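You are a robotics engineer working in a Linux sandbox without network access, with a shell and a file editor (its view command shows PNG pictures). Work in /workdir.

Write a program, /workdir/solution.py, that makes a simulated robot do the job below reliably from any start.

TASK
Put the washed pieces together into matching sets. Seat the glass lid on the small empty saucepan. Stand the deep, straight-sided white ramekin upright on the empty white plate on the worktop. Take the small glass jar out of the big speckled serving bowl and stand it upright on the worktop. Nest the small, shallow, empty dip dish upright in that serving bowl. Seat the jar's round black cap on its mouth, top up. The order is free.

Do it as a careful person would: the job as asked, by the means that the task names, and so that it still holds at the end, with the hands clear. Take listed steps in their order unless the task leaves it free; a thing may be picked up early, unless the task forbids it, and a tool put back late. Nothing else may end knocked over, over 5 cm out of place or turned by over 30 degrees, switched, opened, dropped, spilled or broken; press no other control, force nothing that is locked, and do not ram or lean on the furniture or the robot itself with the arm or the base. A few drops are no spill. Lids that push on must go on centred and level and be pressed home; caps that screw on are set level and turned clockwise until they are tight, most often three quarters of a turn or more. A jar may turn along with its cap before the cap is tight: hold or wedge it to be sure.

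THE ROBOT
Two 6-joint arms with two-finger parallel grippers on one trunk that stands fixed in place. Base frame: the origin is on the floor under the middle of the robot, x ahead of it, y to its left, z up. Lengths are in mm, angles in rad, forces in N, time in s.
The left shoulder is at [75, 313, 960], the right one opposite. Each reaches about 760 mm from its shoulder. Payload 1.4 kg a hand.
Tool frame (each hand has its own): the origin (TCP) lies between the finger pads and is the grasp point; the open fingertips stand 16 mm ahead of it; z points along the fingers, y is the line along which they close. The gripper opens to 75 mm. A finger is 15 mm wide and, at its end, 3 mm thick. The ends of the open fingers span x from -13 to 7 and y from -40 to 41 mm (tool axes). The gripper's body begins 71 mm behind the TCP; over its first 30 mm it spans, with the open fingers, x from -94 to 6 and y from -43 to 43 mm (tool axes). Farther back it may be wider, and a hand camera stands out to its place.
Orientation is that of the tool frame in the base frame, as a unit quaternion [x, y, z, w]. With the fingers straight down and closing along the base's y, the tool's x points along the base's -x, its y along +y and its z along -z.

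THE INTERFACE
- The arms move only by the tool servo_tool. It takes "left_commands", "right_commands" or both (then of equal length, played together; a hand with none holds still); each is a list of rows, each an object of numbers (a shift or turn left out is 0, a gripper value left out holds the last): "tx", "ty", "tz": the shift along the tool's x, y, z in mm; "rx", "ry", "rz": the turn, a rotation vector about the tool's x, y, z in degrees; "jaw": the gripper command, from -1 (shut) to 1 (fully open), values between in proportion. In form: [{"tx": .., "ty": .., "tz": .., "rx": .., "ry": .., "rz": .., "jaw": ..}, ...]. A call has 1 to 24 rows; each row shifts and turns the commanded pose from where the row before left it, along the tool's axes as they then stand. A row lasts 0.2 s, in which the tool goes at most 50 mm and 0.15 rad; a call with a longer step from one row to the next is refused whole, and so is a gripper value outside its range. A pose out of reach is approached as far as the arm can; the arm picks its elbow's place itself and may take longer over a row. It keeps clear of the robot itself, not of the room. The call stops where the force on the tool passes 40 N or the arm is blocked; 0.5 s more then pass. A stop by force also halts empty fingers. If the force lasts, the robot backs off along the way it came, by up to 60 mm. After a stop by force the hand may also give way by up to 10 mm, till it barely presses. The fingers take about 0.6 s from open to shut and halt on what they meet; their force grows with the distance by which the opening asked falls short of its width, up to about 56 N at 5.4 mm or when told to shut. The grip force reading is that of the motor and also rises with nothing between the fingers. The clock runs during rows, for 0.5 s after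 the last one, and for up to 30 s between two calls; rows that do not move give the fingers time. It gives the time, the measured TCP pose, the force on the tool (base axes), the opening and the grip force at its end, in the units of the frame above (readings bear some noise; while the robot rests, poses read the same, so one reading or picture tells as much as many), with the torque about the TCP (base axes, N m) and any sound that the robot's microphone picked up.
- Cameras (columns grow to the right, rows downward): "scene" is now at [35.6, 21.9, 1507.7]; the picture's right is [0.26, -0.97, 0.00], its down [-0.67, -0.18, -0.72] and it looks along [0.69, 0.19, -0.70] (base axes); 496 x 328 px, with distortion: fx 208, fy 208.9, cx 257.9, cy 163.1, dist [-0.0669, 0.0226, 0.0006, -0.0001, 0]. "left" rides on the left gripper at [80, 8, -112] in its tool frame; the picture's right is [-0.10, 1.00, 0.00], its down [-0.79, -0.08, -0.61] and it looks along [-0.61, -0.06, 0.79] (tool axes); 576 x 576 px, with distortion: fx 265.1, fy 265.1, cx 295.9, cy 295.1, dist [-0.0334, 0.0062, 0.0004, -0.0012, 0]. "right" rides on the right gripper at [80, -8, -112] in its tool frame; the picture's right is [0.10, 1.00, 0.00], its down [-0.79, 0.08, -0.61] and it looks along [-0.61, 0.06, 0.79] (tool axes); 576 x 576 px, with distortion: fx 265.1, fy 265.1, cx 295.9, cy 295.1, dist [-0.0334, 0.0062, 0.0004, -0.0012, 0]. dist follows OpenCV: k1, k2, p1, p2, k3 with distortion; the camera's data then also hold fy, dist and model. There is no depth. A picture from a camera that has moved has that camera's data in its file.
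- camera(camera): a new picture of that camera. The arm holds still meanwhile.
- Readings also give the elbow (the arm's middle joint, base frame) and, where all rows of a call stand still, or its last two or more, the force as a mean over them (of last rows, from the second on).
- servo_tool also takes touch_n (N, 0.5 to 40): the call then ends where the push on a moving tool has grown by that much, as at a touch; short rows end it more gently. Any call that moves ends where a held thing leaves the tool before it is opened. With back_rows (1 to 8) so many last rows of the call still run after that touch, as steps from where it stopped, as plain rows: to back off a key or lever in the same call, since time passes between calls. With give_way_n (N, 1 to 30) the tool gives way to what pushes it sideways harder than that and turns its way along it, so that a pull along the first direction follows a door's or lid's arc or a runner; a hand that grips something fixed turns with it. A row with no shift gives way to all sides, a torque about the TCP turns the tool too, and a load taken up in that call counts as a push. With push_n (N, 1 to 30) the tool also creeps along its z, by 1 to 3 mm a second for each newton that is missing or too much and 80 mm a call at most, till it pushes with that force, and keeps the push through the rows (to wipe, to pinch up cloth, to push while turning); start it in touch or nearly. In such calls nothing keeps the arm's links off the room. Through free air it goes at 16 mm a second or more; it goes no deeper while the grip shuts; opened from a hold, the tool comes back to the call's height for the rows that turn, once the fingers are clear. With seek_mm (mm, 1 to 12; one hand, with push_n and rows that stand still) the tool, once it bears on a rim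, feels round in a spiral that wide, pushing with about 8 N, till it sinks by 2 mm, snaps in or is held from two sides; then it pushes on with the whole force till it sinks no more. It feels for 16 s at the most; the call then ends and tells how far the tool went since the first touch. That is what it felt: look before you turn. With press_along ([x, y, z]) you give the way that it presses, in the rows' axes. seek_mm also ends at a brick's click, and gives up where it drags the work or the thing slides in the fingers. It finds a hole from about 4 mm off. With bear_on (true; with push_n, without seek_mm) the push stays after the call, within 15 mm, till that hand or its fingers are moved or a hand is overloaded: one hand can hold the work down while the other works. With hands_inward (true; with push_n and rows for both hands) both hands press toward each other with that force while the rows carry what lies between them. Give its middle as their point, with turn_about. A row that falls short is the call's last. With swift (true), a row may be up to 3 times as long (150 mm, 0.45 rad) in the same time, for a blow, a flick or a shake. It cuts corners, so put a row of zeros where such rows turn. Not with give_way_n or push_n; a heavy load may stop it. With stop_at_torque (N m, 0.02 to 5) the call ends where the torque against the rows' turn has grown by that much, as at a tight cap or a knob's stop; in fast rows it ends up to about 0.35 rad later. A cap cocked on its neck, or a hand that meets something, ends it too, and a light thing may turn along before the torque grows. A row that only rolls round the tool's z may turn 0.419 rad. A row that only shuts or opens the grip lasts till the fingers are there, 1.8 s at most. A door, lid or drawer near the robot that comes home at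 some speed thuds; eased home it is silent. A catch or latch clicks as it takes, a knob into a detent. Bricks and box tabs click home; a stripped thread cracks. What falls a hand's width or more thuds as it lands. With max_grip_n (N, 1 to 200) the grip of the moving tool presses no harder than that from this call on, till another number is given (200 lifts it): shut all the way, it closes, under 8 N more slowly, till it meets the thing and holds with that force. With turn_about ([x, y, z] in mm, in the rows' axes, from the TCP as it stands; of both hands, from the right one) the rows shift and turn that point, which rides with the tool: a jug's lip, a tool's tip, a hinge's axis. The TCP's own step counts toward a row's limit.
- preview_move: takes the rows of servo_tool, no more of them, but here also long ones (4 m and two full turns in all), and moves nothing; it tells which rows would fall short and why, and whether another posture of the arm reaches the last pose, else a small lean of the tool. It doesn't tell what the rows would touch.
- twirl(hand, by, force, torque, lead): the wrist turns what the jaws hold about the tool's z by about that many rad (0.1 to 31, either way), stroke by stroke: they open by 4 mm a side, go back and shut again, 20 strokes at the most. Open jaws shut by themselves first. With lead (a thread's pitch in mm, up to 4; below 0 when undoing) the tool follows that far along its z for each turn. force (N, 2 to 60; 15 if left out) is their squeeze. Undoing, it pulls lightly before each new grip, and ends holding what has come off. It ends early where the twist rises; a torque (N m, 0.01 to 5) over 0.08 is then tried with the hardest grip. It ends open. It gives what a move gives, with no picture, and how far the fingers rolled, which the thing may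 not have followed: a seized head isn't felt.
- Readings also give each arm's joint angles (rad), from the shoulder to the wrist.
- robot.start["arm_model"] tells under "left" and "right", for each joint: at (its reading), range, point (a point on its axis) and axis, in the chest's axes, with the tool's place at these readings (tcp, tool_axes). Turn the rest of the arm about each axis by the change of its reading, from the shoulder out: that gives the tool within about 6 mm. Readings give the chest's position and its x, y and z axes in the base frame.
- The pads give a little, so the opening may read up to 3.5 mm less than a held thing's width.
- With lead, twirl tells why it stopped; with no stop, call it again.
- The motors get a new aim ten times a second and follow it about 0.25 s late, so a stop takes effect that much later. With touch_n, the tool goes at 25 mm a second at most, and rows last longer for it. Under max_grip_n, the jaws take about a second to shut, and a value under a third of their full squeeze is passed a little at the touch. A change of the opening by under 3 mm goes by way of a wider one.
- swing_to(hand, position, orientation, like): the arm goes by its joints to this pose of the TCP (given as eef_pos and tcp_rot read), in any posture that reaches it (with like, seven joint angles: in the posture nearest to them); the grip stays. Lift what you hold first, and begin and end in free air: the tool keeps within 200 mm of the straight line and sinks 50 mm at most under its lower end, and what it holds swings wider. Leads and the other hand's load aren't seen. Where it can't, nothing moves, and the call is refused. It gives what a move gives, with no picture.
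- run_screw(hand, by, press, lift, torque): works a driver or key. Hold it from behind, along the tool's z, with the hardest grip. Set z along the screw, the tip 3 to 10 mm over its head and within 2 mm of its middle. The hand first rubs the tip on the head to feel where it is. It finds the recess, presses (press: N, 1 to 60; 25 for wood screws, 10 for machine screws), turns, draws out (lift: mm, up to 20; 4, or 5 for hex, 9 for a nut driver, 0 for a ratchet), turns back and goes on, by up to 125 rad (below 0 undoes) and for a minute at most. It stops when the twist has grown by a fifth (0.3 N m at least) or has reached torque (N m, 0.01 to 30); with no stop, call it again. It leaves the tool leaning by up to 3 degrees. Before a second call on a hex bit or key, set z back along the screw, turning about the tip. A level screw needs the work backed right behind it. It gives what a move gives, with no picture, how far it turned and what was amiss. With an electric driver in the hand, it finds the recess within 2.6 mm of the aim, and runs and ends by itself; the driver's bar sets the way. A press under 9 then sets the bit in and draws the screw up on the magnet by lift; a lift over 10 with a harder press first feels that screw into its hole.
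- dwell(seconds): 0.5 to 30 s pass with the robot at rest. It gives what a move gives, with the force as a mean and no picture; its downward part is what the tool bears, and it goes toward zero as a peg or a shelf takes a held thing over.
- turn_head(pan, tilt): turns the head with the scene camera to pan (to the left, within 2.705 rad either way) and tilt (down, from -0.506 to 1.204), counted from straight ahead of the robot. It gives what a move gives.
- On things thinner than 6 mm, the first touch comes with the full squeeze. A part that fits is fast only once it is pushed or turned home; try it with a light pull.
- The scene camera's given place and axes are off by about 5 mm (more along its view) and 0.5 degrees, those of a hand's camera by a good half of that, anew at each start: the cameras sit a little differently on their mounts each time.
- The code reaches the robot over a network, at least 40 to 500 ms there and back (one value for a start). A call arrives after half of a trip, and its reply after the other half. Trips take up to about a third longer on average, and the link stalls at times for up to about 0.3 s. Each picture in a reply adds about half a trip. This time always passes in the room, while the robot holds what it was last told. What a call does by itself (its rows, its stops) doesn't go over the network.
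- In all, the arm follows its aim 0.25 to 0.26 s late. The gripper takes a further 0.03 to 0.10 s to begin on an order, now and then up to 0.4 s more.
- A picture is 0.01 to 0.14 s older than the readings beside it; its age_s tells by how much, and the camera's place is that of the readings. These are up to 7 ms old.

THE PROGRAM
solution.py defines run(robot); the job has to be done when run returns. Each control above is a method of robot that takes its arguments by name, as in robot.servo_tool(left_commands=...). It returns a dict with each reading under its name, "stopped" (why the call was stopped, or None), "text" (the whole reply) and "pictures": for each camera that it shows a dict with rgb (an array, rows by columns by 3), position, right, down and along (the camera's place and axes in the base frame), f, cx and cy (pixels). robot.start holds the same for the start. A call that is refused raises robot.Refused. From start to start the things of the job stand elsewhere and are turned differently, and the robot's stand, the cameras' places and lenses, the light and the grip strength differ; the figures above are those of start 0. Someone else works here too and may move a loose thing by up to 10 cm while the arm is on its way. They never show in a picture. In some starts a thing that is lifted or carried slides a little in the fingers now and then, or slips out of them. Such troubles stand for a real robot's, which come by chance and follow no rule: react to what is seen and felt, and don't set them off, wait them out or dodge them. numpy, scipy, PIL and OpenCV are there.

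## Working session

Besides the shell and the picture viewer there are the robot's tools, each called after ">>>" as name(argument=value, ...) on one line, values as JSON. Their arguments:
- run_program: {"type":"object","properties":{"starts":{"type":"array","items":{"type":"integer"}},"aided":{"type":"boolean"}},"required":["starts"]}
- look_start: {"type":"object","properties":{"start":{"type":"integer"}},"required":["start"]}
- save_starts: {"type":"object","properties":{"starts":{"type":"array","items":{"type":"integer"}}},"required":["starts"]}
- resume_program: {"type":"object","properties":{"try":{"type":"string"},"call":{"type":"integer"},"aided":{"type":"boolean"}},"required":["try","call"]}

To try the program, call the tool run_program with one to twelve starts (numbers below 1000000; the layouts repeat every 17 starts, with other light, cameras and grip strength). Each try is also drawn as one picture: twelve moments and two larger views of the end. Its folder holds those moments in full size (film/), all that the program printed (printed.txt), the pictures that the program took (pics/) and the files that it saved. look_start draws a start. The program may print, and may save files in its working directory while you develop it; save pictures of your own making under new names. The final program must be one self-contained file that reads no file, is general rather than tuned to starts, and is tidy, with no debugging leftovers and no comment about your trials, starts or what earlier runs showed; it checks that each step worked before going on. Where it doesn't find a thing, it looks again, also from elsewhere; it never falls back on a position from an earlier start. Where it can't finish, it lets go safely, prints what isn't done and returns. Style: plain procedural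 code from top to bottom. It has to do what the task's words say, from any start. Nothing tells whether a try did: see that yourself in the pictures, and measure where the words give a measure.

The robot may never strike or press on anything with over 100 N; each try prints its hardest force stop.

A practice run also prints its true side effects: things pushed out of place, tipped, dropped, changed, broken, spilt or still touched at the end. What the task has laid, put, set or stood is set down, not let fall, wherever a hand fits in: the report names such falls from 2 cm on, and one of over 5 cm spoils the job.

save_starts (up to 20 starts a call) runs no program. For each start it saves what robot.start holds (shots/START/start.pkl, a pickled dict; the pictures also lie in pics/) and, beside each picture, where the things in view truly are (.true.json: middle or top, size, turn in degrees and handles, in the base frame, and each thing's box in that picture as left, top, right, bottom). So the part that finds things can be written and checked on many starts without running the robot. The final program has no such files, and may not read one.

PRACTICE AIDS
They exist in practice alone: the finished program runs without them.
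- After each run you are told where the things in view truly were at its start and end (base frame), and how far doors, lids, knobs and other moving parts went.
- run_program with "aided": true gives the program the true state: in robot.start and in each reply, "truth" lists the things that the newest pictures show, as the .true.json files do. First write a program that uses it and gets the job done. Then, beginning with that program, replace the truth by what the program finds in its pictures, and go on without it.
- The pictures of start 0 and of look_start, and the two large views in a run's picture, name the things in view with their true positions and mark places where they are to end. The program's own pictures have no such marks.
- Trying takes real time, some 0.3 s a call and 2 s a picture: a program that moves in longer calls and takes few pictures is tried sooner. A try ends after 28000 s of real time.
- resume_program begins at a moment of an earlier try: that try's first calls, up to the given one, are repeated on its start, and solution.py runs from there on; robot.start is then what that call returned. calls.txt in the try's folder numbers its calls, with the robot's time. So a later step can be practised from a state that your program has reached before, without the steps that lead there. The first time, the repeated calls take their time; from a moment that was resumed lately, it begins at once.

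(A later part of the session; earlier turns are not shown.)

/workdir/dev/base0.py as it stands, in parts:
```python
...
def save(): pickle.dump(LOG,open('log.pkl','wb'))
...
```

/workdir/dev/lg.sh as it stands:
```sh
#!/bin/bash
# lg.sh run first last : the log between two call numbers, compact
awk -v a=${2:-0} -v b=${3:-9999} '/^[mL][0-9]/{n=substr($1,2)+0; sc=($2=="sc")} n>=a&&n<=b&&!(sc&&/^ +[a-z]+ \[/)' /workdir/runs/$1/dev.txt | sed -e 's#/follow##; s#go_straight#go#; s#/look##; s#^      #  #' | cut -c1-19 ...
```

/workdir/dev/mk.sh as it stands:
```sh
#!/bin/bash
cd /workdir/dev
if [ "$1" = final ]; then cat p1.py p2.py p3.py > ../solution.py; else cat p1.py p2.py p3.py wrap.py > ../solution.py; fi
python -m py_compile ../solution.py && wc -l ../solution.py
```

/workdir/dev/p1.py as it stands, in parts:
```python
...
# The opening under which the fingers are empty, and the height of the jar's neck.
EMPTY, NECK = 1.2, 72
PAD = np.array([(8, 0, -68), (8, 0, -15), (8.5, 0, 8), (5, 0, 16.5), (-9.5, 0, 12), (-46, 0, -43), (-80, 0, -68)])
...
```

```bash
cd /workdir/dev; ./lg.sh 032_start3010 0 45 | cut -c1-175 | head -60
```

```text
  >> opening 42.8 [ 415. -107. 1043.]
  >> Setback ('the jar slid in the fingers', None) [ 417. -106.  955.]
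m3 t310 r recover/free_hand/put_aside/travel [407 -109 1036] short[0.0 0.0 0.0] F[5 2 2] o42.8/57
m4 t314 r recover/free_hand/put_aside/lower/go [405 -105 997] short[0.0 0.0 0.0] F[2 0 5] o42.8/58
m5 t316 r recover/free_hand/put_aside/lower/lean_down [406 -105 996] short[0.0 0.0 0.0] F[-0 -1 4] o42.8/58
m6 t318 r recover/free_hand/put_aside/lower/lean_down [406 -104 996] short[0.0 0.0 0.0] F[-1 -0 6] o42.8/58
m7 t319 r recover/free_hand/put_aside/lower/lean_down [406 -104 996] short[0.0 0.0 0.0] F[-0 -0 6] o42.8/58
m8 t321 r recover/free_hand/put_aside/lower/lean_down [407 -104 995] short[0.0 0.0 0.0] F[-2 -1 5] o42.8/58
m9 t323 r recover/free_hand/put_aside/let_go/release/relax [406 -104 997] short[0.0 0.0 0.0] F[2 0 2] o42.8/58
m10 t325 r recover/free_hand/put_aside/let_go/release/set_fingers [406 -105 997] short[0.0 0.0 0.0] F[2 1 0] o74.7/0
m11 t327 r recover/free_hand/put_aside/let_go/rise [402 -107 1018] short[0.0 0.0 0.0] F[1 -1 -2] o74.7/0
m12 t329 r recover/free_hand/release/relax [399 -108 1017] short[0.0 0.0 0.0] F[3 1 2] o74.7/0
m13 t330 r recover/free_hand/release/set_fingers [399 -109 1016] short[0.0 0.0 0.0] F[3 1 2] o74.7/0
m14 t332 r recover/free_hand/rise [398 -109 1039] short[0.0 0.0 0.0] F[-2 -2 -3] o74.7/0
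m15 t337 r recover/park/travel [231 -566 1077] short[0.0 0.0 0.0] F[-0 2 -3] o74.7/0
L16 sc search/survey/survey d1/0.0 bow 0.76/111 pla 0.70/42 pan 0.58/41 cap 0.82/15 ram 0.56/54 lid 0.57/113 dis 0.69/52 jar 0.70/44
m18 t346 l move/find_grasp/inspect/travel [396 -74 1061] short[0.0 0.0 0.0] F[1 -1 2] o74.9/0
L20 le move/find_grasp/inspect/look d1/0.9 jar* 0.62/139 gain [0] | jar [410.5 -105.4 898.7] t3.0 err[0.3 0.5 -1.4] tt0
m22 t356 l park/travel [236 569 1089] short[0.0 0.0 0.0] F[2 2 3] o74.9/0
L23 sc search/survey/survey d0/0.0 bow 0.76/111 pla 0.69/42 pan 0.60/42 cap 0.82/15 ram 0.55/54 lid 0.58/113 dis 0.70/52 jar 0.70/44
m24 t361 r move/find_grasp/inspect/travel [406 -301 1016] short[0.0 0.0 0.0] F[1 -1 2] o74.7/0
L26 ri move/find_grasp/inspect/look d2/0.8 dis* 0.74/166 gain [1] | dish [431.7 -297.1 899.9] t0.1 err[-1.3 0.9 -0.1] tt0
m27 t365 r move/pick_up/straddle/travel [418 -256 973] short[0.0 0.0 0.0] F[1 -0 2] o27.9/0
m28 t367 r move/pick_up/straddle/go [418 -259 954] short[0.0 0.0 0.0] F[-1 1 1] o27.9/0
L30 ri move/pick_up/straddle/look d2/0.2 dis* 0.75/195 gain [0] | dish [431.4 -296.5 899.9] t0.1 err[-1.6 1.5 -0.1] tt0
m31 t372 r move/pick_up/straddle/go [417 -258 933] short[0.0 0.0 0.0] F[1 -1 2] o27.9/0
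L33 ri move/pick_up/straddle/look d1/0.1 dis* 0.75/192 gain [0] | dish [431.1 -296.6 899.9] t0.1 err[-1.9 1.4 -0.1] tt0
m34 t376 r move/pick_up/pinch/set_fingers [418 -259 933] short[0.0 0.0 0.0] F[-1 -0 3] o3.0/59
m35 t378 r move/pick_up/go [416 -258 965] short[0.0 0.0 0.0] F[0 -1 -3] o2.9/59
L37 ri move/pick_up/look d0/0.1 dis* 0.72/166 gain [-0] | dish [430.0 -295.7 929.0] t3.5 err[-0.4 1.6 -1.0] tt3
m38 t384 r move/set_down/travel [415 -258 1038] short[0.0 0.0 0.0] F[-4 -1 -4] o2.9/59
m39 t387 r move/set_down/travel [557 -222 1039] short[0.0 0.0 0.0] F[-8 -2 -6] o2.9/59
L41 ri move/set_down/look d2/0.8 bow* 0.59/248 dis* 0.66/165 gain [3 -0] | dish [593.4 -244.0 1006.3] t0.7 err[0.4 1.8 -0.7] tt1 | bowl [629.0 -223.9 900.3] t0.1 err[-1.1 1.0 
m42 t392 r move/set_down/travel [576 -212 1035] short[0.0 0.0 0.0] F[-8 -2 -5] o2.9/60
L44 ri move/set_down/look d1/0.3 bow* 0.62/269 dis* 0.65/165 gain [2 -2] | dish [611.6 -232.0 1002.0] t0.6 err[0.8 0.9 -0.0] tt1 | bowl [629.6 -224.0 900.3] t0.1 err[-0.5 0.9 
m45 t398 r move/set_down/travel [604 -201 987] short[0.0 0.0 0.0] F[-0 -1 0] o2.9/59
```

```bash
cd /workdir/dev; sed -i 's/^EMPTY, NECK = 1.2, 72/EMPTY, NECK = 1.2, 76/' p1.py; ./mk.sh final; diff final_030.py ../solution.py; awk 'length>120' ../solution.py | wc -l
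```

```text
1459 ../solution.py
86c86,87
< EMPTY = 1.2
---
> # The opening under which the fingers are empty, and the height of the jar's neck.
> EMPTY, NECK = 1.2, 76
834a836,844
> def check_jar(hand):
>     """A grip on the jar that has narrowed tells that it has slid down and hangs by its neck."""
>     if held_by(hand) == 'jar' and arms[hand]['opening'] < PINCHES['jar'][4][0]:
>         tips = carry_points(inv(thing_pose('jar')) @ tool_pose(hand), PAD)[:, 2].min()
>         if tips < NECK - 15:
>             things['jar']['grip'] = things['jar']['grip'] @ frame((0, 0, tips - NECK))
>             raise Setback('the jar slid in the fingers', None)
> 
> 
865a876
>         check_jar(hand)
905a917,922
> def relax(robot, hand):
>     """Takes all push and pull off the arm."""
>     send(robot, hand, [arms[hand]['joints']], 6)
>     arms[hand].update(way=np.zeros(6), sag=np.zeros(6))
> 
> 
906a924
>     """Corrects the soft arm until it is at a pose, unless something bears it on the way down."""
910a929,931
>         if (forward(hand, arms[hand]['joints']) - forward(hand, arms[hand]['aim']))[2, 3] > 35:
>             relax(robot, hand)
>             raise Setback(f'the {hand} hand is held up', None)
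1112,1114c1133,1134
<     """Takes all push and pull off the arm, then opens the fingers as wide as they came."""
<     send(robot, hand, [arms[hand]['joints']], 6)
<     arms[hand].update(way=np.zeros(6), sag=np.zeros(6))
---
>     """Opens the fingers as wide as they came, with the arm relaxed."""
>     relax(robot, hand)
0
```

>>> run_program(starts=[3021,3022,3023,3024,3025,3026,3027,3028,3029,3030,3031,3036])

```text
start 3021: the program ran to its end; ended at 686 s after 311 calls; force stops 0; side effects: none; picture: runs/033_start3021/film.png
truly, at the start (base frame, mm): small saucepan lid middle [445.0, 197.0, 929.0], turned 85.0 degrees; small saucepan middle [675.0, 225.0, 949.0], turned 90.0 degrees; ramekin middle [413.0, -111.0, 923.0], turned -7.0 degrees; side plate middle [630.0, -55.0, 910.0], turned -90.0 degrees; green pesto jar middle [630.0, -275.0, 950.0], turned -90.0 degrees; right worktop top [770.0, -35.0, 900.0], turned -90.0 degrees; dip dish middle [404.0, -259.0, 915.0], turned 94.0 degrees; serving bowl middle [630.0, -275.0, 942.0], turned -90.0 degrees; lid middle [450.0, -10.0, 906.0], turned -90.0 degrees; inset hob front knob middle [515.0, 388.0, 920.0], turned to 0.0 degrees (shut 0.0, open 240.0); inset hob rear knob middle [620.0, 388.0, 920.0], turned to 0.0 degrees (shut 0.0, open 240.0); hob isolator switch middle [600.0, -431.0, 720.0], turned to 90.0 degrees (shut 0.0, open 90.0); right pan cupboard door middle [394.0, 488.0, 510.0], turned to 0.0 degrees (shut 0.0, open 108.0)
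truly, at the end (base frame, mm): small saucepan lid middle [674.0, 140.0, 1016.0], turned 86.0 degrees; small saucepan middle [675.0, 225.0, 949.0], turned 90.0 degrees; ramekin middle [635.0, -54.0, 929.0], turned -7.0 degrees; side plate middle [630.0, -55.0, 910.0], turned -90.0 degrees; green pesto jar middle [415.0, -128.0, 943.0], turned -75.0 degrees; right worktop top [770.0, -35.0, 900.0], turned -90.0 degrees; dip dish middle [642.0, -275.0, 922.0], turned 125.0 degrees; serving bowl middle [630.0, -275.0, 942.0], turned -90.0 degrees; lid middle [415.0, -128.0, 983.0], turned -17.0 degrees; inset hob front knob middle [515.0, 388.0, 920.0], turned to 0.0 degrees (shut 0.0, open 240.0); striped tea towel middle [592.0, 749.0, 915.0], its own corners [[794.0, 710.0, 913.0], [824.0, 685.0, 913.0], [518.0, 660.0, 913.0], [472.0, 646.0, 915.0]], 38% lying open
truly, parts that move: inset hob front knob turns from 0 (shut) to 240 (open) degrees: 0 at the start, 0 to 0 on the way, 0 at the end; inset hob rear knob turns from 0 (shut) to 240 (open) degrees: 0 at the start, 0 to 0 on the way, 0 at the end; hob isolator switch turns from 0 (shut) to 90 (open) degrees: 90 at the start, 90 to 90 on the way, 90 at the end; right pan cupboard door turns from 0 (shut) to 108 (open) degrees: 0 at the start, 0 to 0 on the way, 0 at the end; top utensil chest drawer slides from 0 (shut) to 475 (open) mm: 0 at the start, 0 to 0 on the way, 0 at the end; second utensil chest drawer slides from 0 (shut) to 475 (open) mm: 0 at the start, 0 to 0 on the way, 0 at the end
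All pieces are in place and the cap is tight.

start 3022: the program ran to its end; ended at 616 s after 315 calls; force stops 0; side effects: none; picture: runs/033_start3022/film.png
truly, at the start (base frame, mm): small saucepan lid middle [449.0, 213.0, 929.0], turned 79.0 degrees; small saucepan middle [675.0, 275.0, 949.0], turned 90.0 degrees; ramekin middle [423.0, -81.0, 923.0], turned -35.0 degrees; side plate middle [630.0, -5.0, 910.0], turned -90.0 degrees; green pesto jar middle [630.0, -225.0, 950.0], turned -90.0 degrees; right worktop top [770.0, 15.0, 900.0], turned -90.0 degrees; dip dish middle [424.0, -294.0, 915.0], turned -44.0 degrees; serving bowl middle [630.0, -225.0, 942.0], turned -90.0 degrees; lid middle [450.0, 40.0, 906.0], turned -90.0 degrees; inset hob front knob middle [515.0, 438.0, 920.0], turned to 0.0 degrees (shut 0.0, open 240.0); inset hob rear knob middle [620.0, 438.0, 920.0], turned to 0.0 degrees (shut 0.0, open 240.0); top utensil chest drawer middle [592.0, 0.0, 779.0], slid to 0.0 (shut 0.0, open 475.0)
truly, at the end (base frame, mm): small saucepan lid middle [674.0, 192.0, 1016.0], turned 66.0 degrees; small saucepan middle [675.0, 275.0, 949.0], turned 90.0 degrees; ramekin middle [629.0, -3.0, 929.0], turned -60.0 degrees; side plate middle [630.0, -5.0, 910.0], turned -90.0 degrees; green pesto jar middle [410.0, -95.0, 943.0], turned -76.0 degrees; right worktop top [770.0, 15.0, 900.0], turned -90.0 degrees; dip dish middle [630.0, -217.0, 922.0], turned -66.0 degrees; serving bowl middle [630.0, -225.0, 942.0], turned -90.0 degrees; lid middle [410.0, -95.0, 983.0], turned -14.0 degrees; inset hob front knob middle [515.0, 438.0, 920.0], turned to 0.0 degrees (shut 0.0, open 240.0); inset hob rear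 knob middle [620.0, 438.0, 920.0], turned to 0.0 degrees (shut 0.0, open 240.0)
truly, parts that move: inset hob front knob turns from 0 (shut) to 240 (open) degrees: 0 at the start, 0 to 0 on the way, 0 at the end; inset hob rear knob turns from 0 (shut) to 240 (open) degrees: 0 at the start, 0 to 0 on the way, 0 at the end; top utensil chest drawer slides from 0 (shut) to 475 (open) mm: 0 at the start, 0 to 0 on the way, 0 at the end; second utensil chest drawer slides from 0 (shut) to 475 (open) mm: 0 at the start, 0 to 0 on the way, 0 at the end; hob isolator switch turns from 0 (shut) to 90 (open) degrees: 90 at the start, 90 to 90 on the way, 90 at the end
All pieces are in place and the cap is tight.

start 3023: the program ran to its end; ended at 764 s after 354 calls; force stops 0; side effects: none; picture: runs/033_start3023/film.png
truly, at the start (base frame, mm): small saucepan lid middle [435.0, 179.0, 929.0], turned 100.0 degrees; small saucepan middle [695.0, 261.0, 949.0], turned 90.0 degrees; ramekin middle [397.0, -102.0, 923.0], turned 176.0 degrees; side plate middle [630.0, -55.0, 910.0], turned -90.0 degrees; green pesto jar middle [630.0, -275.0, 950.0], turned -90.0 degrees; right worktop top [770.0, -35.0, 900.0], turned -90.0 degrees; dip dish middle [434.0, -234.0, 915.0], turned -154.0 degrees; serving bowl middle [630.0, -275.0, 942.0], turned -90.0 degrees; lid middle [450.0, -10.0, 906.0], turned -90.0 degrees; inset hob front knob middle [515.0, 388.0, 920.0], turned to 0.0 degrees (shut 0.0, open 240.0); inset hob rear knob middle [620.0, 388.0, 920.0], turned to 0.0 degrees (shut 0.0, open 240.0); top utensil chest drawer middle [592.0, -50.0, 779.0], slid to 0.0 (shut 0.0, open 475.0); right pan cupboard door middle [394.0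, 488.0, 510.0], turned to 0.0 degrees (shut 0.0, open 108.0)
truly, at the end (base frame, mm): small saucepan lid middle [699.0, 177.0, 1015.0], turned 121.0 degrees; small saucepan middle [697.0, 261.0, 949.0], turned 91.0 degrees; ramekin middle [635.0, -51.0, 929.0], turned -172.0 degrees; side plate middle [630.0, -55.0, 910.0], turned -90.0 degrees; green pesto jar middle [414.0, -116.0, 943.0], turned -76.0 degrees; right worktop top [770.0, -35.0, 900.0], turned -90.0 degrees; dip dish middle [639.0, -276.0, 922.0], turned -119.0 degrees; serving bowl middle [630.0, -275.0, 942.0], turned -90.0 degrees; lid middle [414.0, -116.0, 983.0], turned -15.0 degrees; inset hob front knob middle [515.0, 388.0, 920.0], turned to 0.0 degrees (shut 0.0, open 240.0); striped tea towel middle [592.0, 749.0, 915.0], its own corners [[794.0, 710.0, 913.0], [824.0, 685.0, 913.0], [518.0, 660.0, 913.0], [472.0, 646.0, 915.0]], 38% lying open; inset hob rear knob middle [620.0, 388.0, 920.0], turned to 0.0 degrees (shut 0.0, open 240.0)
truly, parts that move: inset hob front knob turns from 0 (shut) to 240 (open) degrees: 0 at the start, 0 to 0 on the way, 0 at the end; inset hob rear knob turns from 0 (shut) to 240 (open) degrees: 0 at the start, 0 to 0 on the way, 0 at the end; top utensil chest drawer slides from 0 (shut) to 475 (open) mm: 0 at the start, 0 to 0 on the way, 0 at the end; right pan cupboard door turns from 0 (shut) to 108 (open) degrees: 0 at the start, 0 to 0 on the way, 0 at the end; second utensil chest drawer slides from 0 (shut) to 475 (open) mm: 0 at the start, 0 to 0 on the way, 0 at the end
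Setback: the left arm stopped: stopped in row 14 (left hand): the held thing left the tool; the commanded pose is now the measured one.
Setback: the dish is not where it was thought to be.
All pieces are in place and the cap is tight.

start 3024: the program ran to its end; ended at 752 s after 328 calls; force stops 0; side effects: none; picture: runs/033_start3024/film.png
truly, at the start (base frame, mm): small saucepan lid middle [453.0, 273.0, 929.0], turned -8.0 degrees; small saucepan middle [675.0, 325.0, 949.0], turned 90.0 degrees; ramekin middle [445.0, -7.0, 923.0], turned 153.0 degrees; side plate middle [630.0, 45.0, 910.0], turned -90.0 degrees; green pesto jar middle [630.0, -175.0, 950.0], turned -90.0 degrees; right worktop top [770.0, 65.0, 900.0], turned -90.0 degrees; dip dish middle [405.0, -131.0, 915.0], turned 77.0 degrees; serving bowl middle [630.0, -175.0, 942.0], turned -90.0 degrees; lid middle [450.0, 90.0, 906.0], turned -90.0 degrees; inset hob front knob middle [515.0, 488.0, 920.0], turned to 0.0 degrees (shut 0.0, open 240.0); hob isolator switch middle [600.0, -331.0, 720.0], turned to 90.0 degrees (shut 0.0, open 90.0); inset hob rear knob middle [620.0, 488.0, 920.0], turned to 0.0 degrees (shut 0.0, open 240.0); top utensil chest drawer middle [592.0, 50.0, 779.0], slid to 0.0 (shut 0.0, open 475.0)
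truly, at the end (base frame, mm): small saucepan lid middle [676.0, 241.0, 1015.0], turned -8.0 degrees; small saucepan middle [675.0, 325.0, 949.0], turned 90.0 degrees; ramekin middle [632.0, 45.0, 929.0], turned 148.0 degrees; side plate middle [630.0, 45.0, 910.0], turned -90.0 degrees; green pesto jar middle [422.0, 8.0, 943.0], turned -72.0 degrees; right worktop top [770.0, 65.0, 900.0], turned -90.0 degrees; dip dish middle [626.0, -172.0, 922.0], turned 50.0 degrees; serving bowl middle [630.0, -175.0, 942.0], turned -90.0 degrees; lid middle [422.0, 8.0, 983.0], turned 25.0 degrees; inset hob front knob middle [515.0, 488.0, 920.0], turned to 0.0 degrees (shut 0.0, open 240.0); inset hob rear knob middle [620.0, 488.0, 920.0], turned to 0.0 degrees (shut 0.0, open 240.0)
truly, parts that move: inset hob front knob turns from 0 (shut) to 240 (open) degrees: 0 at the start, 0 to 0 on the way, 0 at the end; hob isolator switch turns from 0 (shut) to 90 (open) degrees: 90 at the start, 90 to 90 on the way, 90 at the end; inset hob rear knob turns from 0 (shut) to 240 (open) degrees: 0 at the start, 0 to 0 on the way, 0 at the end; top utensil chest drawer slides from 0 (shut) to 475 (open) mm: 0 at the start, 0 to 0 on the way, 0 at the end; second utensil chest drawer slides from 0 (shut) to 475 (open) mm: 0 at the start, 0 to 0 on the way, 0 at the end
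Setback: the left arm stopped: stopped in row 9 (left hand): the held thing left the tool; the commanded pose is now the measured one.
All pieces are in place and the cap is tight.

start 3025: the program ran to its end; ended at 634 s after 315 calls; force stops 0; side effects: none; picture: runs/033_start3025/film.png
truly, at the start (base frame, mm): small saucepan lid middle [471.0, 311.0, 929.0], turned 81.0 degrees; small saucepan middle [675.0, 325.0, 949.0], turned 90.0 degrees; ramekin middle [441.0, -28.0, 923.0], turned 14.0 degrees; side plate middle [630.0, 45.0, 910.0], turned -90.0 degrees; green pesto jar middle [630.0, -175.0, 950.0], turned -90.0 degrees; right worktop top [770.0, 65.0, 900.0], turned -90.0 degrees; dip dish middle [425.0, -188.0, 915.0], turned 154.0 degrees; serving bowl middle [630.0, -175.0, 942.0], turned -90.0 degrees; lid middle [450.0, 90.0, 906.0], turned -90.0 degrees; inset hob front knob middle [515.0, 488.0, 920.0], turned to 0.0 degrees (shut 0.0, open 240.0); hob isolator switch middle [600.0, -331.0, 720.0], turned to 90.0 degrees (shut 0.0, open 90.0); inset hob rear knob middle [620.0, 488.0, 920.0], turned to 0.0 degrees (shut 0.0, open 240.0); right pan cupboard door middle [394.0, 588.0, 510.0], turned to 0.0 degrees (shut 0.0, open 108.0)
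truly, at the end (base frame, mm): small saucepan lid middle [674.0, 240.0, 1016.0], turned 75.0 degrees; small saucepan middle [675.0, 324.0, 949.0], turned 90.0 degrees; ramekin middle [633.0, 45.0, 929.0], turned 12.0 degrees; side plate middle [630.0, 45.0, 910.0], turned -90.0 degrees; green pesto jar middle [427.0, -27.0, 943.0], turned -76.0 degrees; right worktop top [770.0, 65.0, 900.0], turned -90.0 degrees; dip dish middle [624.0, -172.0, 922.0], turned 132.0 degrees; serving bowl middle [630.0, -175.0, 942.0], turned -90.0 degrees; lid middle [427.0, -27.0, 983.0], turned -24.0 degrees; inset hob front knob middle [515.0, 488.0, 920.0], turned to 0.0 degrees (shut 0.0, open 240.0); inset hob rear knob middle [620.0, 488.0, 920.0], turned to 0.0 degrees (shut 0.0, open 240.0)
truly, parts that move: inset hob front knob turns from 0 (shut) to 240 (open) degrees: 0 at the start, 0 to 0 on the way, 0 at the end; hob isolator switch turns from 0 (shut) to 90 (open) degrees: 90 at the start, 90 to 90 on the way, 90 at the end; inset hob rear knob turns from 0 (shut) to 240 (open) degrees: 0 at the start, 0 to 0 on the way, 0 at the end; right pan cupboard door turns from 0 (shut) to 108 (open) degrees: 0 at the start, 0 to 0 on the way, 0 at the end; top utensil chest drawer slides from 0 (shut) to 475 (open) mm: 0 at the start, 0 to 0 on the way, 0 at the end; second utensil chest drawer slides from 0 (shut) to 475 (open) mm: 0 at the start, 0 to 0 on the way, 0 at the end
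All pieces are in place and the cap is tight.

start 3026: the program ran to its end; ended at 735 s after 354 calls; force stops 0; side effects: none; picture: runs/033_start3026/film.png
truly, at the start (base frame, mm): small saucepan lid middle [478.0, 327.0, 929.0], turned -97.0 degrees; small saucepan middle [686.0, 412.0, 949.0], turned 90.0 degrees; ramekin middle [440.0, 50.0, 923.0], turned -90.0 degrees; side plate middle [630.0, 95.0, 910.0], turned -90.0 degrees; green pesto jar middle [630.0, -125.0, 950.0], turned -90.0 degrees; right worktop top [770.0, 115.0, 900.0], turned -90.0 degrees; dip dish middle [410.0, -134.0, 915.0], turned 104.0 degrees; serving bowl middle [630.0, -125.0, 942.0], turned -90.0 degrees; lid middle [450.0, 140.0, 906.0], turned -90.0 degrees; inset hob front knob middle [515.0, 538.0, 920.0], turned to 0.0 degrees (shut 0.0, open 240.0); hob isolator switch middle [600.0, -281.0, 720.0], turned to 90.0 degrees (shut 0.0, open 90.0); inset hob rear knob middle [620.0, 538.0, 920.0], turned to 0.0 degrees (shut 0.0, open 240.0); right pan cupboard door middle [394.0, 638.0, 510.0], turned to 0.0 degrees (shut 0.0, open 108.0); striped tea towel middle [592.0, 899.0, 915.0], its own corners [[794.0, 860.0, 913.0], [824.0, 835.0, 913.0], [518.0, 810.0, 913.0], [472.0, 796.0, 915.0]], 38% lying open
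truly, at the end (base frame, mm): small saucepan lid middle [688.0, 330.0, 1016.0], turned -99.0 degrees; small saucepan middle [686.0, 412.0, 949.0], turned 90.0 degrees; ramekin middle [636.0, 91.0, 929.0], turned -73.0 degrees; side plate middle [630.0, 95.0, 910.0], turned -90.0 degrees; green pesto jar middle [411.0, 17.0, 943.0], turned -66.0 degrees; right worktop top [770.0, 115.0, 900.0], turned -90.0 degrees; dip dish middle [632.0, -116.0, 922.0], turned 74.0 degrees; serving bowl middle [630.0, -125.0, 942.0], turned -90.0 degrees; lid middle [411.0, 17.0, 983.0], turned -17.0 degrees; inset hob front knob middle [515.0, 538.0, 920.0], turned to 0.0 degrees (shut 0.0, open 240.0); inset hob rear knob middle [620.0, 538.0, 920.0], turned to 0.0 degrees (shut 0.0, open 240.0)
truly, parts that move: inset hob front knob turns from 0 (shut) to 240 (open) degrees: 0 at the start, 0 to 0 on the way, 0 at the end; hob isolator switch turns from 0 (shut) to 90 (open) degrees: 90 at the start, 90 to 90 on the way, 90 at the end; inset hob rear knob turns from 0 (shut) to 240 (open) degrees: 0 at the start, 0 to 0 on the way, 0 at the end; right pan cupboard door turns from 0 (shut) to 108 (open) degrees: 0 at the start, 0 to 0 on the way, 0 at the end; top utensil chest drawer slides from 0 (shut) to 475 (open) mm: 0 at the start, 0 to 0 on the way, 0 at the end; second utensil chest drawer slides from 0 (shut) to 475 (open) mm: 0 at the start, 0 to 0 on the way, 0 at the end
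Setback: the dish is not where it was thought to be.
All pieces are in place and the cap is tight.

start 3027: the program ran to its end; ended at 605 s after 308 calls; force stops 0; side effects: none; picture: runs/033_start3027/film.png
truly, at the start (base frame, mm): small saucepan lid middle [470.0, 200.0, 929.0], turned -90.0 degrees; small saucepan middle [676.0, 282.0, 949.0], turned 91.0 degrees; ramekin middle [434.0, -140.0, 923.0], turned 43.0 degrees; side plate middle [630.0, -5.0, 910.0], turned -90.0 degrees; green pesto jar middle [630.0, -225.0, 950.0], turned -90.0 degrees; right worktop top [770.0, 15.0, 900.0], turned -90.0 degrees; dip dish middle [433.0, -298.0, 915.0], turned -85.0 degrees; serving bowl middle [630.0, -225.0, 942.0], turned -90.0 degrees; lid middle [450.0, 40.0, 906.0], turned -90.0 degrees; inset hob front knob middle [515.0, 438.0, 920.0], turned to 0.0 degrees (shut 0.0, open 240.0); inset hob rear knob middle [620.0, 438.0, 920.0], turned to 0.0 degrees (shut 0.0, open 240.0); top utensil chest drawer middle [592.0, 0.0, 779.0], slid to 0.0 (shut 0.0, open 475.0)
truly, at the end (base frame, mm): small saucepan lid middle [676.0, 199.0, 1016.0], turned -85.0 degrees; small saucepan middle [676.0, 282.0, 949.0], turned 91.0 degrees; ramekin middle [636.0, -5.0, 929.0], turned 51.0 degrees; side plate middle [630.0, -5.0, 910.0], turned -90.0 degrees; green pesto jar middle [419.0, -97.0, 943.0], turned -74.0 degrees; right worktop top [770.0, 15.0, 900.0], turned -90.0 degrees; dip dish middle [641.0, -225.0, 922.0], turned -49.0 degrees; serving bowl middle [630.0, -225.0, 942.0], turned -90.0 degrees; lid middle [419.0, -97.0, 983.0], turned -17.0 degrees; inset hob front knob middle [515.0, 438.0, 920.0], turned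 to 0.0 degrees (shut 0.0, open 240.0); inset hob rear knob middle [620.0, 438.0, 920.0], turned to 0.0 degrees (shut 0.0, open 240.0)
truly, parts that move: inset hob front knob turns from 0 (shut) to 240 (open) degrees: 0 at the start, 0 to 0 on the way, 0 at the end; inset hob rear knob turns from 0 (shut) to 240 (open) degrees: 0 at the start, 0 to 0 on the way, 0 at the end; top utensil chest drawer slides from 0 (shut) to 475 (open) mm: 0 at the start, 0 to 0 on the way, 0 at the end; second utensil chest drawer slides from 0 (shut) to 475 (open) mm: 0 at the start, 0 to 0 on the way, 0 at the end; hob isolator switch turns from 0 (shut) to 90 (open) degrees: 90 at the start, 90 to 90 on the way, 90 at the end
All pieces are in place and the cap is tight.

start 3028: the program ran to its end; ended at 652 s after 320 calls; force stops 0; side effects: none; picture: runs/033_start3028/film.png
truly, at the start (base frame, mm): small saucepan lid middle [470.0, 300.0, 929.0], turned -90.0 degrees; small saucepan middle [711.0, 404.0, 949.0], turned 99.0 degrees; ramekin middle [424.0, 28.0, 923.0], turned -175.0 degrees; side plate middle [630.0, 95.0, 910.0], turned -90.0 degrees; green pesto jar middle [630.0, -125.0, 950.0], turned -90.0 degrees; right worktop top [770.0, 115.0, 900.0], turned -90.0 degrees; dip dish middle [430.0, -102.0, 915.0], turned -74.0 degrees; serving bowl middle [630.0, -125.0, 942.0], turned -90.0 degrees; lid middle [450.0, 140.0, 906.0], turned -90.0 degrees; inset hob front knob middle [515.0, 538.0, 920.0], turned to 0.0 degrees (shut 0.0, open 240.0); hob isolator switch middle [600.0, -281.0, 720.0], turned to 90.0 degrees (shut 0.0, open 90.0); inset hob rear knob middle [620.0, 538.0, 920.0], turned to 0.0 degrees (shut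 0.0, open 240.0); right pan cupboard door middle [394.0, 638.0, 510.0], turned to 0.0 degrees (shut 0.0, open 108.0); striped tea towel middle [592.0, 899.0, 915.0], its own corners [[794.0, 860.0, 913.0], [824.0, 835.0, 913.0], [518.0, 810.0, 913.0], [472.0, 796.0, 915.0]], 38% lying open
truly, at the end (base frame, mm): small saucepan lid middle [723.0, 321.0, 1016.0], turned -88.0 degrees; small saucepan middle [711.0, 404.0, 949.0], turned 99.0 degrees; ramekin middle [631.0, 94.0, 929.0], turned -142.0 degrees; side plate middle [630.0, 95.0, 910.0], turned -90.0 degrees; green pesto jar middle [417.0, 23.0, 943.0], turned -66.0 degrees; right worktop top [770.0, 115.0, 900.0], turned -90.0 degrees; dip dish middle [626.0, -129.0, 922.0], turned -55.0 degrees; serving bowl middle [630.0, -125.0, 942.0], turned -90.0 degrees; lid middle [417.0, 23.0, 983.0], turned -17.0 degrees; inset hob front knob middle [515.0, 538.0, 920.0], turned to 0.0 degrees (shut 0.0, open 240.0); inset hob rear knob middle [620.0, 538.0, 920.0], turned to 0.0 degrees (shut 0.0, open 240.0)
truly, parts that move: inset hob front knob turns from 0 (shut) to 240 (open) degrees: 0 at the start, 0 to 0 on the way, 0 at the end; hob isolator switch turns from 0 (shut) to 90 (open) degrees: 90 at the start, 90 to 90 on the way, 90 at the end; inset hob rear knob turns from 0 (shut) to 240 (open) degrees: 0 at the start, 0 to 0 on the way, 0 at the end; right pan cupboard door turns from 0 (shut) to 108 (open) degrees: 0 at the start, 0 to 0 on the way, 0 at the end; top utensil chest drawer slides from 0 (shut) to 475 (open) mm: 0 at the start, 0 to 0 on the way, 0 at the end; second utensil chest drawer slides from 0 (shut) to 475 (open) mm: 0 at the start, 0 to 0 on the way, 0 at the end
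Setback: the dish is not where it was thought to be.
All pieces are in place and the cap is tight.

start 3029: the program ran to its end; ended at 718 s after 304 calls; force stops 0; side effects: none; picture: runs/033_start3029/film.png
truly, at the start (base frame, mm): small saucepan lid middle [431.0, 70.0, 929.0], turned -169.0 degrees; small saucepan middle [679.0, 138.0, 949.0], turned 94.0 degrees; ramekin middle [399.0, -226.0, 923.0], turned -154.0 degrees; side plate middle [630.0, -155.0, 910.0], turned -90.0 degrees; green pesto jar middle [630.0, -375.0, 950.0], turned -90.0 degrees; right worktop top [770.0, -135.0, 900.0], turned -90.0 degrees; dip dish middle [453.0, -430.0, 915.0], turned 118.0 degrees; serving bowl middle [630.0, -375.0, 942.0], turned -90.0 degrees; lid middle [450.0, -110.0, 906.0], turned -90.0 degrees; inset hob front knob middle [515.0, 288.0, 920.0], turned to 0.0 degrees (shut 0.0, open 240.0); inset hob rear knob middle [620.0, 288.0, 920.0], turned to 0.0 degrees (shut 0.0, open 240.0); top utensil chest drawer middle [592.0, -150.0, 779.0], slid to 0.0 (shut 0.0, open 475.0); right pan cupboard door middle [394.0, 388.0, 510.0], turned to 0.0 degrees (shut 0.0, open 108.0); second utensil chest drawer middle [592.0, -150.0, 635.0], slid to 0.0 (shut 0.0, open 475.0)
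truly, at the end (base frame, mm): small saucepan lid middle [684.0, 56.0, 1016.0], turned -174.0 degrees; small saucepan middle [679.0, 138.0, 949.0], turned 94.0 degrees; ramekin middle [633.0, -155.0, 929.0], turned -149.0 degrees; side plate middle [630.0, -155.0, 910.0], turned -90.0 degrees; green pesto jar middle [415.0, 11.0, 943.0], turned -43.0 degrees; right worktop top [770.0, -135.0, 900.0], turned -90.0 degrees; dip dish middle [641.0, -377.0, 922.0], turned 99.0 degrees; serving bowl middle [630.0, -375.0, 942.0], turned -90.0 degrees; lid middle [415.0, 11.0, 983.0], turned 13.0 degrees; striped tea towel middle [592.0, 649.0, 915.0], its own corners [[794.0, 610.0, 913.0], [824.0, 585.0, 913.0], [518.0, 560.0, 913.0], [472.0, 546.0, 915.0]], 38% lying open; inset hob front knob middle [515.0, 288.0, 920.0], turned to 0.0 degrees (shut 0.0, open 240.0)
truly, parts that move: inset hob front knob turns from 0 (shut) to 240 (open) degrees: 0 at the start, 0 to 0 on the way, 0 at the end; inset hob rear knob turns from 0 (shut) to 240 (open) degrees: 0 at the start, 0 to 0 on the way, 0 at the end; top utensil chest drawer slides from 0 (shut) to 475 (open) mm: 0 at the start, 0 to 0 on the way, 0 at the end; right pan cupboard door turns from 0 (shut) to 108 (open) degrees: 0 at the start, 0 to 0 on the way, 0 at the end; second utensil chest drawer slides from 0 (shut) to 475 (open) mm: 0 at the start, 0 to 0 on the way, 0 at the end; table hob rear knob turns from 0 (shut) to 240 (open) degrees: 0 at the start, 0 to 0 on the way, 0 at the end
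All pieces are in place and the cap is tight.

start 3030: the program ran to its end; ended at 870 s after 373 calls; force stops 0; side effects: none; picture: runs/033_start3030/film.png
truly, at the start (base frame, mm): small saucepan lid middle [448.0, 236.0, 929.0], turned 113.0 degrees; small saucepan middle [700.0, 289.0, 949.0], turned 88.0 degrees; ramekin middle [420.0, -93.0, 923.0], turned 106.0 degrees; side plate middle [630.0, -5.0, 910.0], turned -90.0 degrees; green pesto jar middle [630.0, -225.0, 950.0], turned -90.0 degrees; right worktop top [770.0, 15.0, 900.0], turned -90.0 degrees; dip dish middle [441.0, -237.0, 915.0], turned 175.0 degrees; serving bowl middle [630.0, -225.0, 942.0], turned -90.0 degrees; lid middle [450.0, 40.0, 906.0], turned -90.0 degrees; inset hob front knob middle [515.0, 438.0, 920.0], turned to 0.0 degrees (shut 0.0, open 240.0); inset hob rear knob middle [620.0, 438.0, 920.0], turned to 0.0 degrees (shut 0.0, open 240.0); top utensil chest drawer middle [592.0, 0.0, 779.0], slid to 0.0 (shut 0.0, open 475.0)
truly, at the end (base frame, mm): small saucepan lid middle [696.0, 207.0, 1016.0], turned 115.0 degrees; small saucepan middle [700.0, 289.0, 949.0], turned 88.0 degrees; ramekin middle [631.0, -7.0, 929.0], turned 110.0 degrees; side plate middle [630.0, -5.0, 910.0], turned -90.0 degrees; green pesto jar middle [412.0, -95.0, 943.0], turned -76.0 degrees; right worktop top [770.0, 15.0, 900.0], turned -90.0 degrees; dip dish middle [640.0, -225.0, 922.0], turned -153.0 degrees; serving bowl middle [630.0, -225.0, 942.0], turned -90.0 degrees; lid middle [412.0, -95.0, 983.0], turned -21.0 degrees; inset hob front knob middle [515.0, 438.0, 920.0], turned to 0.0 degrees (shut 0.0, open 240.0); inset hob rear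 knob middle [620.0, 438.0, 920.0], turned to 0.0 degrees (shut 0.0, open 240.0)
truly, parts that move: inset hob front knob turns from 0 (shut) to 240 (open) degrees: 0 at the start, 0 to 0 on the way, 0 at the end; inset hob rear knob turns from 0 (shut) to 240 (open) degrees: 0 at the start, 0 to 0 on the way, 0 at the end; top utensil chest drawer slides from 0 (shut) to 475 (open) mm: 0 at the start, 0 to 0 on the way, 0 at the end; second utensil chest drawer slides from 0 (shut) to 475 (open) mm: 0 at the start, 0 to 0 on the way, 0 at the end; hob isolator switch turns from 0 (shut) to 90 (open) degrees: 90 at the start, 90 to 90 on the way, 90 at the end
Setback: the dish slipped.
All pieces are in place and the cap is tight.

start 3031: the program ran to its end; ended at 616 s after 311 calls; force stops 0; side effects: none; picture: runs/033_start3031/film.png
truly, at the start (base frame, mm): small saucepan lid middle [371.0, 218.0, 929.0], turned 179.0 degrees; small saucepan middle [625.0, 275.0, 949.0], turned 90.0 degrees; ramekin middle [409.0, -96.0, 923.0], turned -86.0 degrees; side plate middle [580.0, -5.0, 910.0], turned -90.0 degrees; green pesto jar middle [580.0, -225.0, 950.0], turned -90.0 degrees; right worktop top [720.0, 15.0, 900.0], turned -90.0 degrees; dip dish middle [397.0, -290.0, 915.0], turned -146.0 degrees; serving bowl middle [580.0, -225.0, 942.0], turned -90.0 degrees; lid middle [400.0, 40.0, 906.0], turned -90.0 degrees; hob isolator switch middle [550.0, -381.0, 720.0], turned to 90.0 degrees (shut 0.0, open 90.0); inset hob front knob middle [465.0, 438.0, 920.0], turned to 0.0 degrees (shut 0.0, open 240.0); inset hob rear knob middle [570.0, 438.0, 920.0], turned to 0.0 degrees (shut 0.0, open 240.0); top utensil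 chest drawer middle [542.0, 0.0, 779.0], slid to 0.0 (shut 0.0, open 475.0)
truly, at the end (base frame, mm): small saucepan lid middle [625.0, 191.0, 1015.0], turned -179.0 degrees; small saucepan middle [625.0, 275.0, 949.0], turned 90.0 degrees; ramekin middle [579.0, -3.0, 929.0], turned -67.0 degrees; side plate middle [580.0, -5.0, 910.0], turned -90.0 degrees; green pesto jar middle [368.0, -106.0, 943.0], turned -69.0 degrees; right worktop top [720.0, 15.0, 900.0], turned -90.0 degrees; dip dish middle [580.0, -218.0, 922.0], turned -143.0 degrees; serving bowl middle [580.0, -225.0, 942.0], turned -90.0 degrees; lid middle [368.0, -106.0, 983.0], turned -14.0 degrees; inset hob front knob middle [465.0, 438.0, 920.0], turned to 0.0 degrees (shut 0.0, open 240.0); inset hob rear knob middle [570.0, 438.0, 920.0], turned to 0.0 degrees (shut 0.0, open 240.0); striped tea towel middle [542.0, 799.0, 915.0], its own corners [[744.0, 760.0, 913.0], [774.0, 735.0, 913.0], [468.0, 710.0, 913.0], [422.0, 696.0, 915.0]], 38% lying open
truly, parts that move: hob isolator switch turns from 0 (shut) to 90 (open) degrees: 90 at the start, 90 to 90 on the way, 90 at the end; inset hob front knob turns from 0 (shut) to 240 (open) degrees: 0 at the start, 0 to 0 on the way, 0 at the end; inset hob rear knob turns from 0 (shut) to 240 (open) degrees: 0 at the start, 0 to 0 on the way, 0 at the end; top utensil chest drawer slides from 0 (shut) to 475 (open) mm: 0 at the start, 0 to 0 on the way, 0 at the end; second utensil chest drawer slides from 0 (shut) to 475 (open) mm: 0 at the start, 0 to 0 on the way, 0 at the end
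All pieces are in place and the cap is tight.

start 3036: the program ran to its end; ended at 1029 s after 503 calls; force stops 0; side effects: none; picture: runs/033_start3036/film.png
truly, at the start (base frame, mm): small saucepan lid middle [471.0, 47.0, 929.0], turned 2.0 degrees; small saucepan middle [730.0, 111.0, 949.0], turned 90.0 degrees; ramekin middle [479.0, -251.0, 923.0], turned -98.0 degrees; side plate middle [680.0, -205.0, 910.0], turned -90.0 degrees; green pesto jar middle [680.0, -425.0, 950.0], turned -90.0 degrees; right worktop top [820.0, -185.0, 900.0], turned -90.0 degrees; dip dish middle [446.0, -481.0, 915.0], turned 179.0 degrees; serving bowl middle [680.0, -425.0, 942.0], turned -90.0 degrees; lid middle [500.0, -160.0, 906.0], turned -90.0 degrees; inset hob front knob middle [565.0, 238.0, 920.0], turned to 0.0 degrees (shut 0.0, open 240.0); top utensil chest drawer middle [642.0, -200.0, 779.0], slid to 0.0 (shut 0.0, open 475.0); inset hob rear knob middle [670.0, 238.0, 920.0], turned to 0.0 degrees (shut 0.0, open 240.0); right pan cupboard door middle [444.0, 338.0, 510.0], turned to 0.0 degrees (shut 0.0, open 108.0); second utensil chest drawer middle [642.0, -200.0, 635.0], slid to 0.0 (shut 0.0, open 475.0); striped tea towel middle [642.0, 599.0, 915.0], its own corners [[844.0, 560.0, 913.0], [874.0, 535.0, 913.0], [568.0, 510.0, 913.0], [522.0, 496.0, 915.0]], 38% lying open
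truly, at the end (base frame, mm): small saucepan lid middle [732.0, 30.0, 1015.0], turned 1.0 degrees; small saucepan middle [732.0, 113.0, 949.0], turned 90.0 degrees; ramekin middle [684.0, -206.0, 929.0], turned -78.0 degrees; side plate middle [680.0, -205.0, 910.0], turned -90.0 degrees; green pesto jar middle [470.0, -51.0, 943.0], turned -44.0 degrees; right worktop top [820.0, -185.0, 900.0], turned -90.0 degrees; dip dish middle [679.0, -425.0, 922.0], turned -179.0 degrees; serving bowl middle [680.0, -425.0, 942.0], turned -90.0 degrees; lid middle [470.0, -51.0, 983.0], turned 14.0 degrees
truly, parts that move: inset hob front knob turns from 0 (shut) to 240 (open) degrees: 0 at the start, 0 to 0 on the way, 0 at the end; top utensil chest drawer slides from 0 (shut) to 475 (open) mm: 0 at the start, 0 to 0 on the way, 0 at the end; inset hob rear knob turns from 0 (shut) to 240 (open) degrees: 0 at the start, 0 to 0 on the way, 0 at the end; right pan cupboard door turns from 0 (shut) to 108 (open) degrees: 0 at the start, 0 to 0 on the way, 0 at the end; second utensil chest drawer slides from 0 (shut) to 475 (open) mm: 0 at the start, 0 to 0 on the way, 0 at the end; table hob rear knob turns from 0 (shut) to 240 (open) degrees: 0 at the start, 0 to 0 on the way, 0 at the end
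Setback: the left arm stopped: stopped in row 8 (left hand): the held thing left the tool; the commanded pose is now the measured one.
Setback: the dish cannot be brought to the bowl as it is held.
All pieces are in place and the cap is tight.
```

```bash
cd /workdir; cmp solution.py runs/033_start3036/solution.py && echo same; cd runs; for r in 3023 3024 3036 3030 3026 3028; do echo == $r; ls 033_start$r/pics | grep png | sed 's/.png//; s/_right/r/; s/_left/l/; s/_scene/S/' | tr '\n' ' '; echo; done
```

```text
same
== 3023
000l 000r 000S 004S 011l 016l 021l 026l 037S 041l 046l 053l 059l 064l 068l 074l 080l 086l 094l 096S 102r 107r 110r 115r 118r 122r 126r 132r 139r 141S 144r 149r 155r 161r 165r 170r 176r 179S 182r 186r 195S 200r 205r 208r 212r 217r 220r 224r 235r 237S 240r 244r 247r 252r 256r 259r 267r 270r 274r 280r 283S 287l 292l 300r 304r 307r 325r 343r 361r 378r 395l 398S 
== 3024
000l 000r 000S 004S 011l 016l 021l 028l 038S 042l 047l 051l 056l 061l 065l 071l 077l 085l 087S 090l 095l 098l 103l 108l 112l 117l 123l 130l 132S 138r 143r 150r 155r 160r 164r 171r 173S 176r 180r 184r 188r 192r 196r 200r 205r 212r 215S 219l 223l 228l 233l 237l 241l 246l 251l 258l 260S 263r 268r 277l 281l 285l 305l 324l 341l 354l 370r 373S 
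== 3036
000l 000r 000S 004S 011l 020l 030S 034l 045l 050l 054l 068l 076l 079S 082l 090l 097l 100l 104l 112l 119l 121S 124l 130l 137l 140l 144l 153l 161l 163S 168r 173r 177r 183r 186r 189r 195r 199r 206r 208S 211r 215r 225r 230r 236r 240r 247r 255r 262r 269r 276r 282r 290r 297r 300S 303r 307r 310r 314r 319r 322r 326r 341S 344r 348r 352r 357r 362r 365r 369r 373r 381r 383S 386r 390r 394r 398r 402r 406r 411r 418r 424r 426S 430l 435l 446r 450r 458r 477r 497r 516r 533r 549l 553S 
== 3030
000l 000r 000S 004S 011l 016l 020l 026l 031l 035l 042l 049l 057l 060S 064l 069l 074l 080l 084l 088l 094l 100l 107l 110S 116r 121r 124r 129r 132r 136r 141r 146r 153r 156S 159r 163r 170r 176r 180r 184r 191r 193S 196r 200r 204r 220S 223r 227r 230r 235r 239r 242r 247r 256r 259S 263r 267r 272r 278r 282r 285r 292r 296r 302r 304S 308l 313l 320r 324r 328r 347r 365r 384r 401r 418l 421S 
== 3026
000l 000r 000S 004S 011l 016l 021l 026l 031l 035l 043l 048l 056l 059S 063l 068l 073l 078l 081l 085l 091l 096l 103l 106S 112r 117r 125r 131r 135r 140r 147r 149S 152r 156r 160r 165r 170r 173r 178r 198S 204r 209r 212r 216r 221r 224r 229r 235r 242r 244S 247l 251l 254l 258l 263l 266l 272l 277l 282l 288l 290S 293l 298l 306r 310r 313r 331r 348r 365r 379r 396l 399S 
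== 3028
000l 000r 000S 004S 011l 016l 021l 028l 033l 037l 042l 047l 055l 058S 062l 067l 070l 075l 079l 083l 087l 092l 099l 102S 108r 113r 118r 123r 129r 134r 138r 145r 147S 150r 154r 164S 170r 174r 179r 183r 187r 191r 195r 200r 207r 209S 212l 216l 219l 224l 228l 231l 239l 243l 249l 252S 255l 260l 268r 272r 276r 294r 311r 329r 344r 361l 363S 
```

View /workdir/runs/033_start3036/film.png

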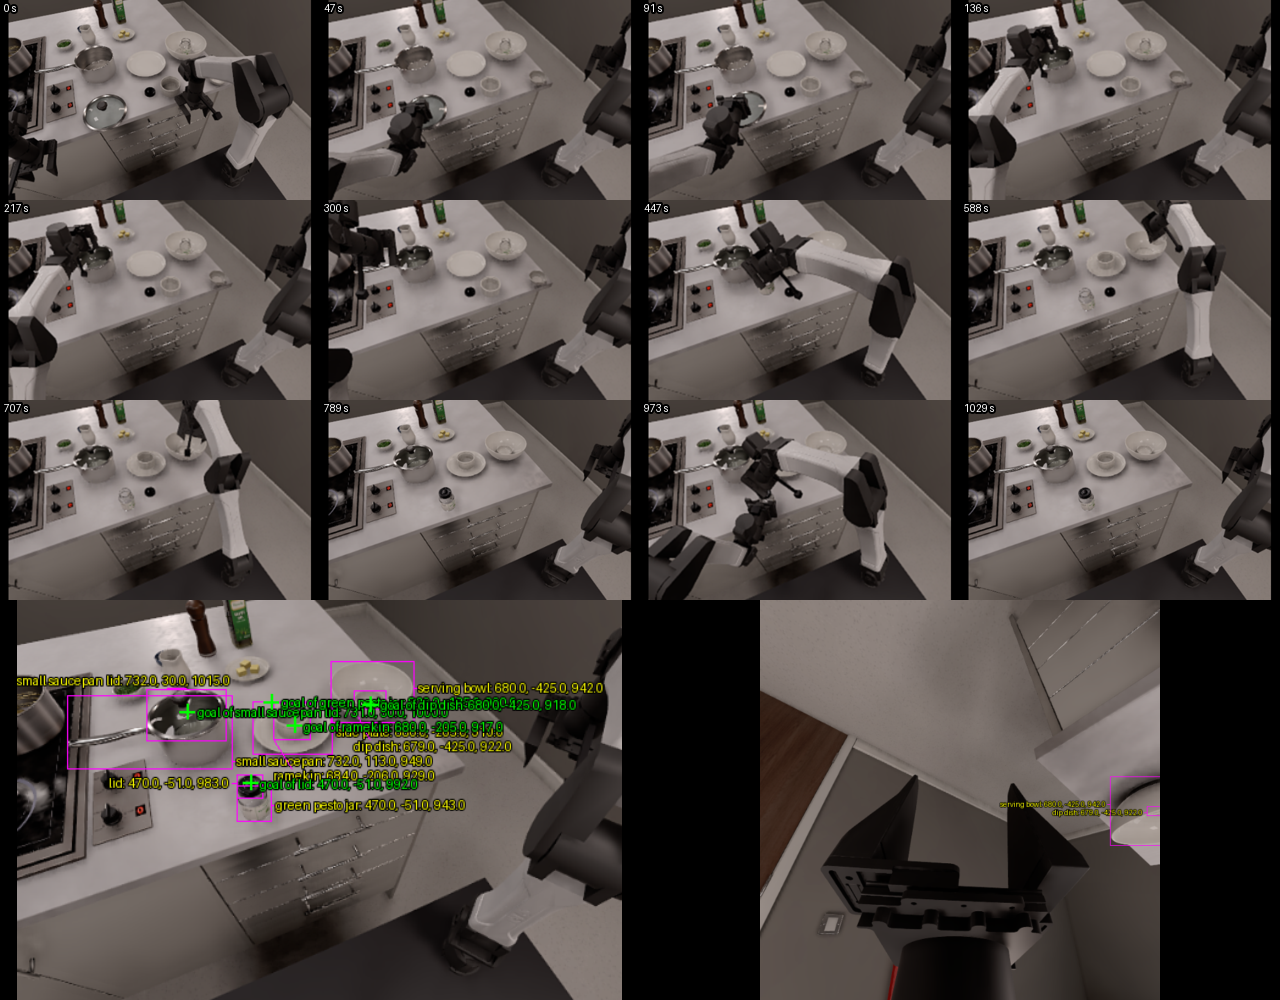

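```bash
cd /workdir/runs; python - <<'E'
from PIL import Image, ImageDraw
names=[('3036',n) for n in ['020_left','030_scene','054_left','068_left','076_left','082_left','100_left','112_left','119_left','140_left','153_left','161_left']]
W=Image.new('RGB',(1600,1020))
for i,(r,n) in enumerate(names):
    im=Image.open(f'033_start{r}/pics/{n}.png').convert('RGB')
    im=im.crop((38,0,538,425)).resize((400,340)) if 'scene' not in n else im.crop((60,0,360,255)).resize((400,340))
    ImageDraw.Draw(im).text((5,5),r+' '+n,fill=(255,255,0))
    W.paste(im,(400*(i%4),340*(i//4)))
W.save('/tmp/a.png')
names=[('3023','004_scene'),('3023','026_left'),('3023','037_scene'),('3024','004_scene'),('3024','028_left'),('3024','038_scene'),('3023','179_scene'),('3023','195_scene'),('3026','178_right'),('3026','198_scene'),('3028','147_scene'),('3028','164_scene')]
W=Image.new('RGB',(1600,900))
for i,(r,n) in enumerate(names):
    im=Image.open(f'033_start{r}/pics/{n}.png').convert('RGB')
    im=im.crop((38,30,538,405)).resize((400,300)) if 'scene' not in n else im.crop((100,10,460,280)).resize((400,300))
    ImageDraw.Draw(im).text((5,5),r+' '+n,fill=(255,255,0))
    W.paste(im,(400*(i%4),300*(i//4)))
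W.save('/tmp/b.png')
E
```

```text
(no output)
```

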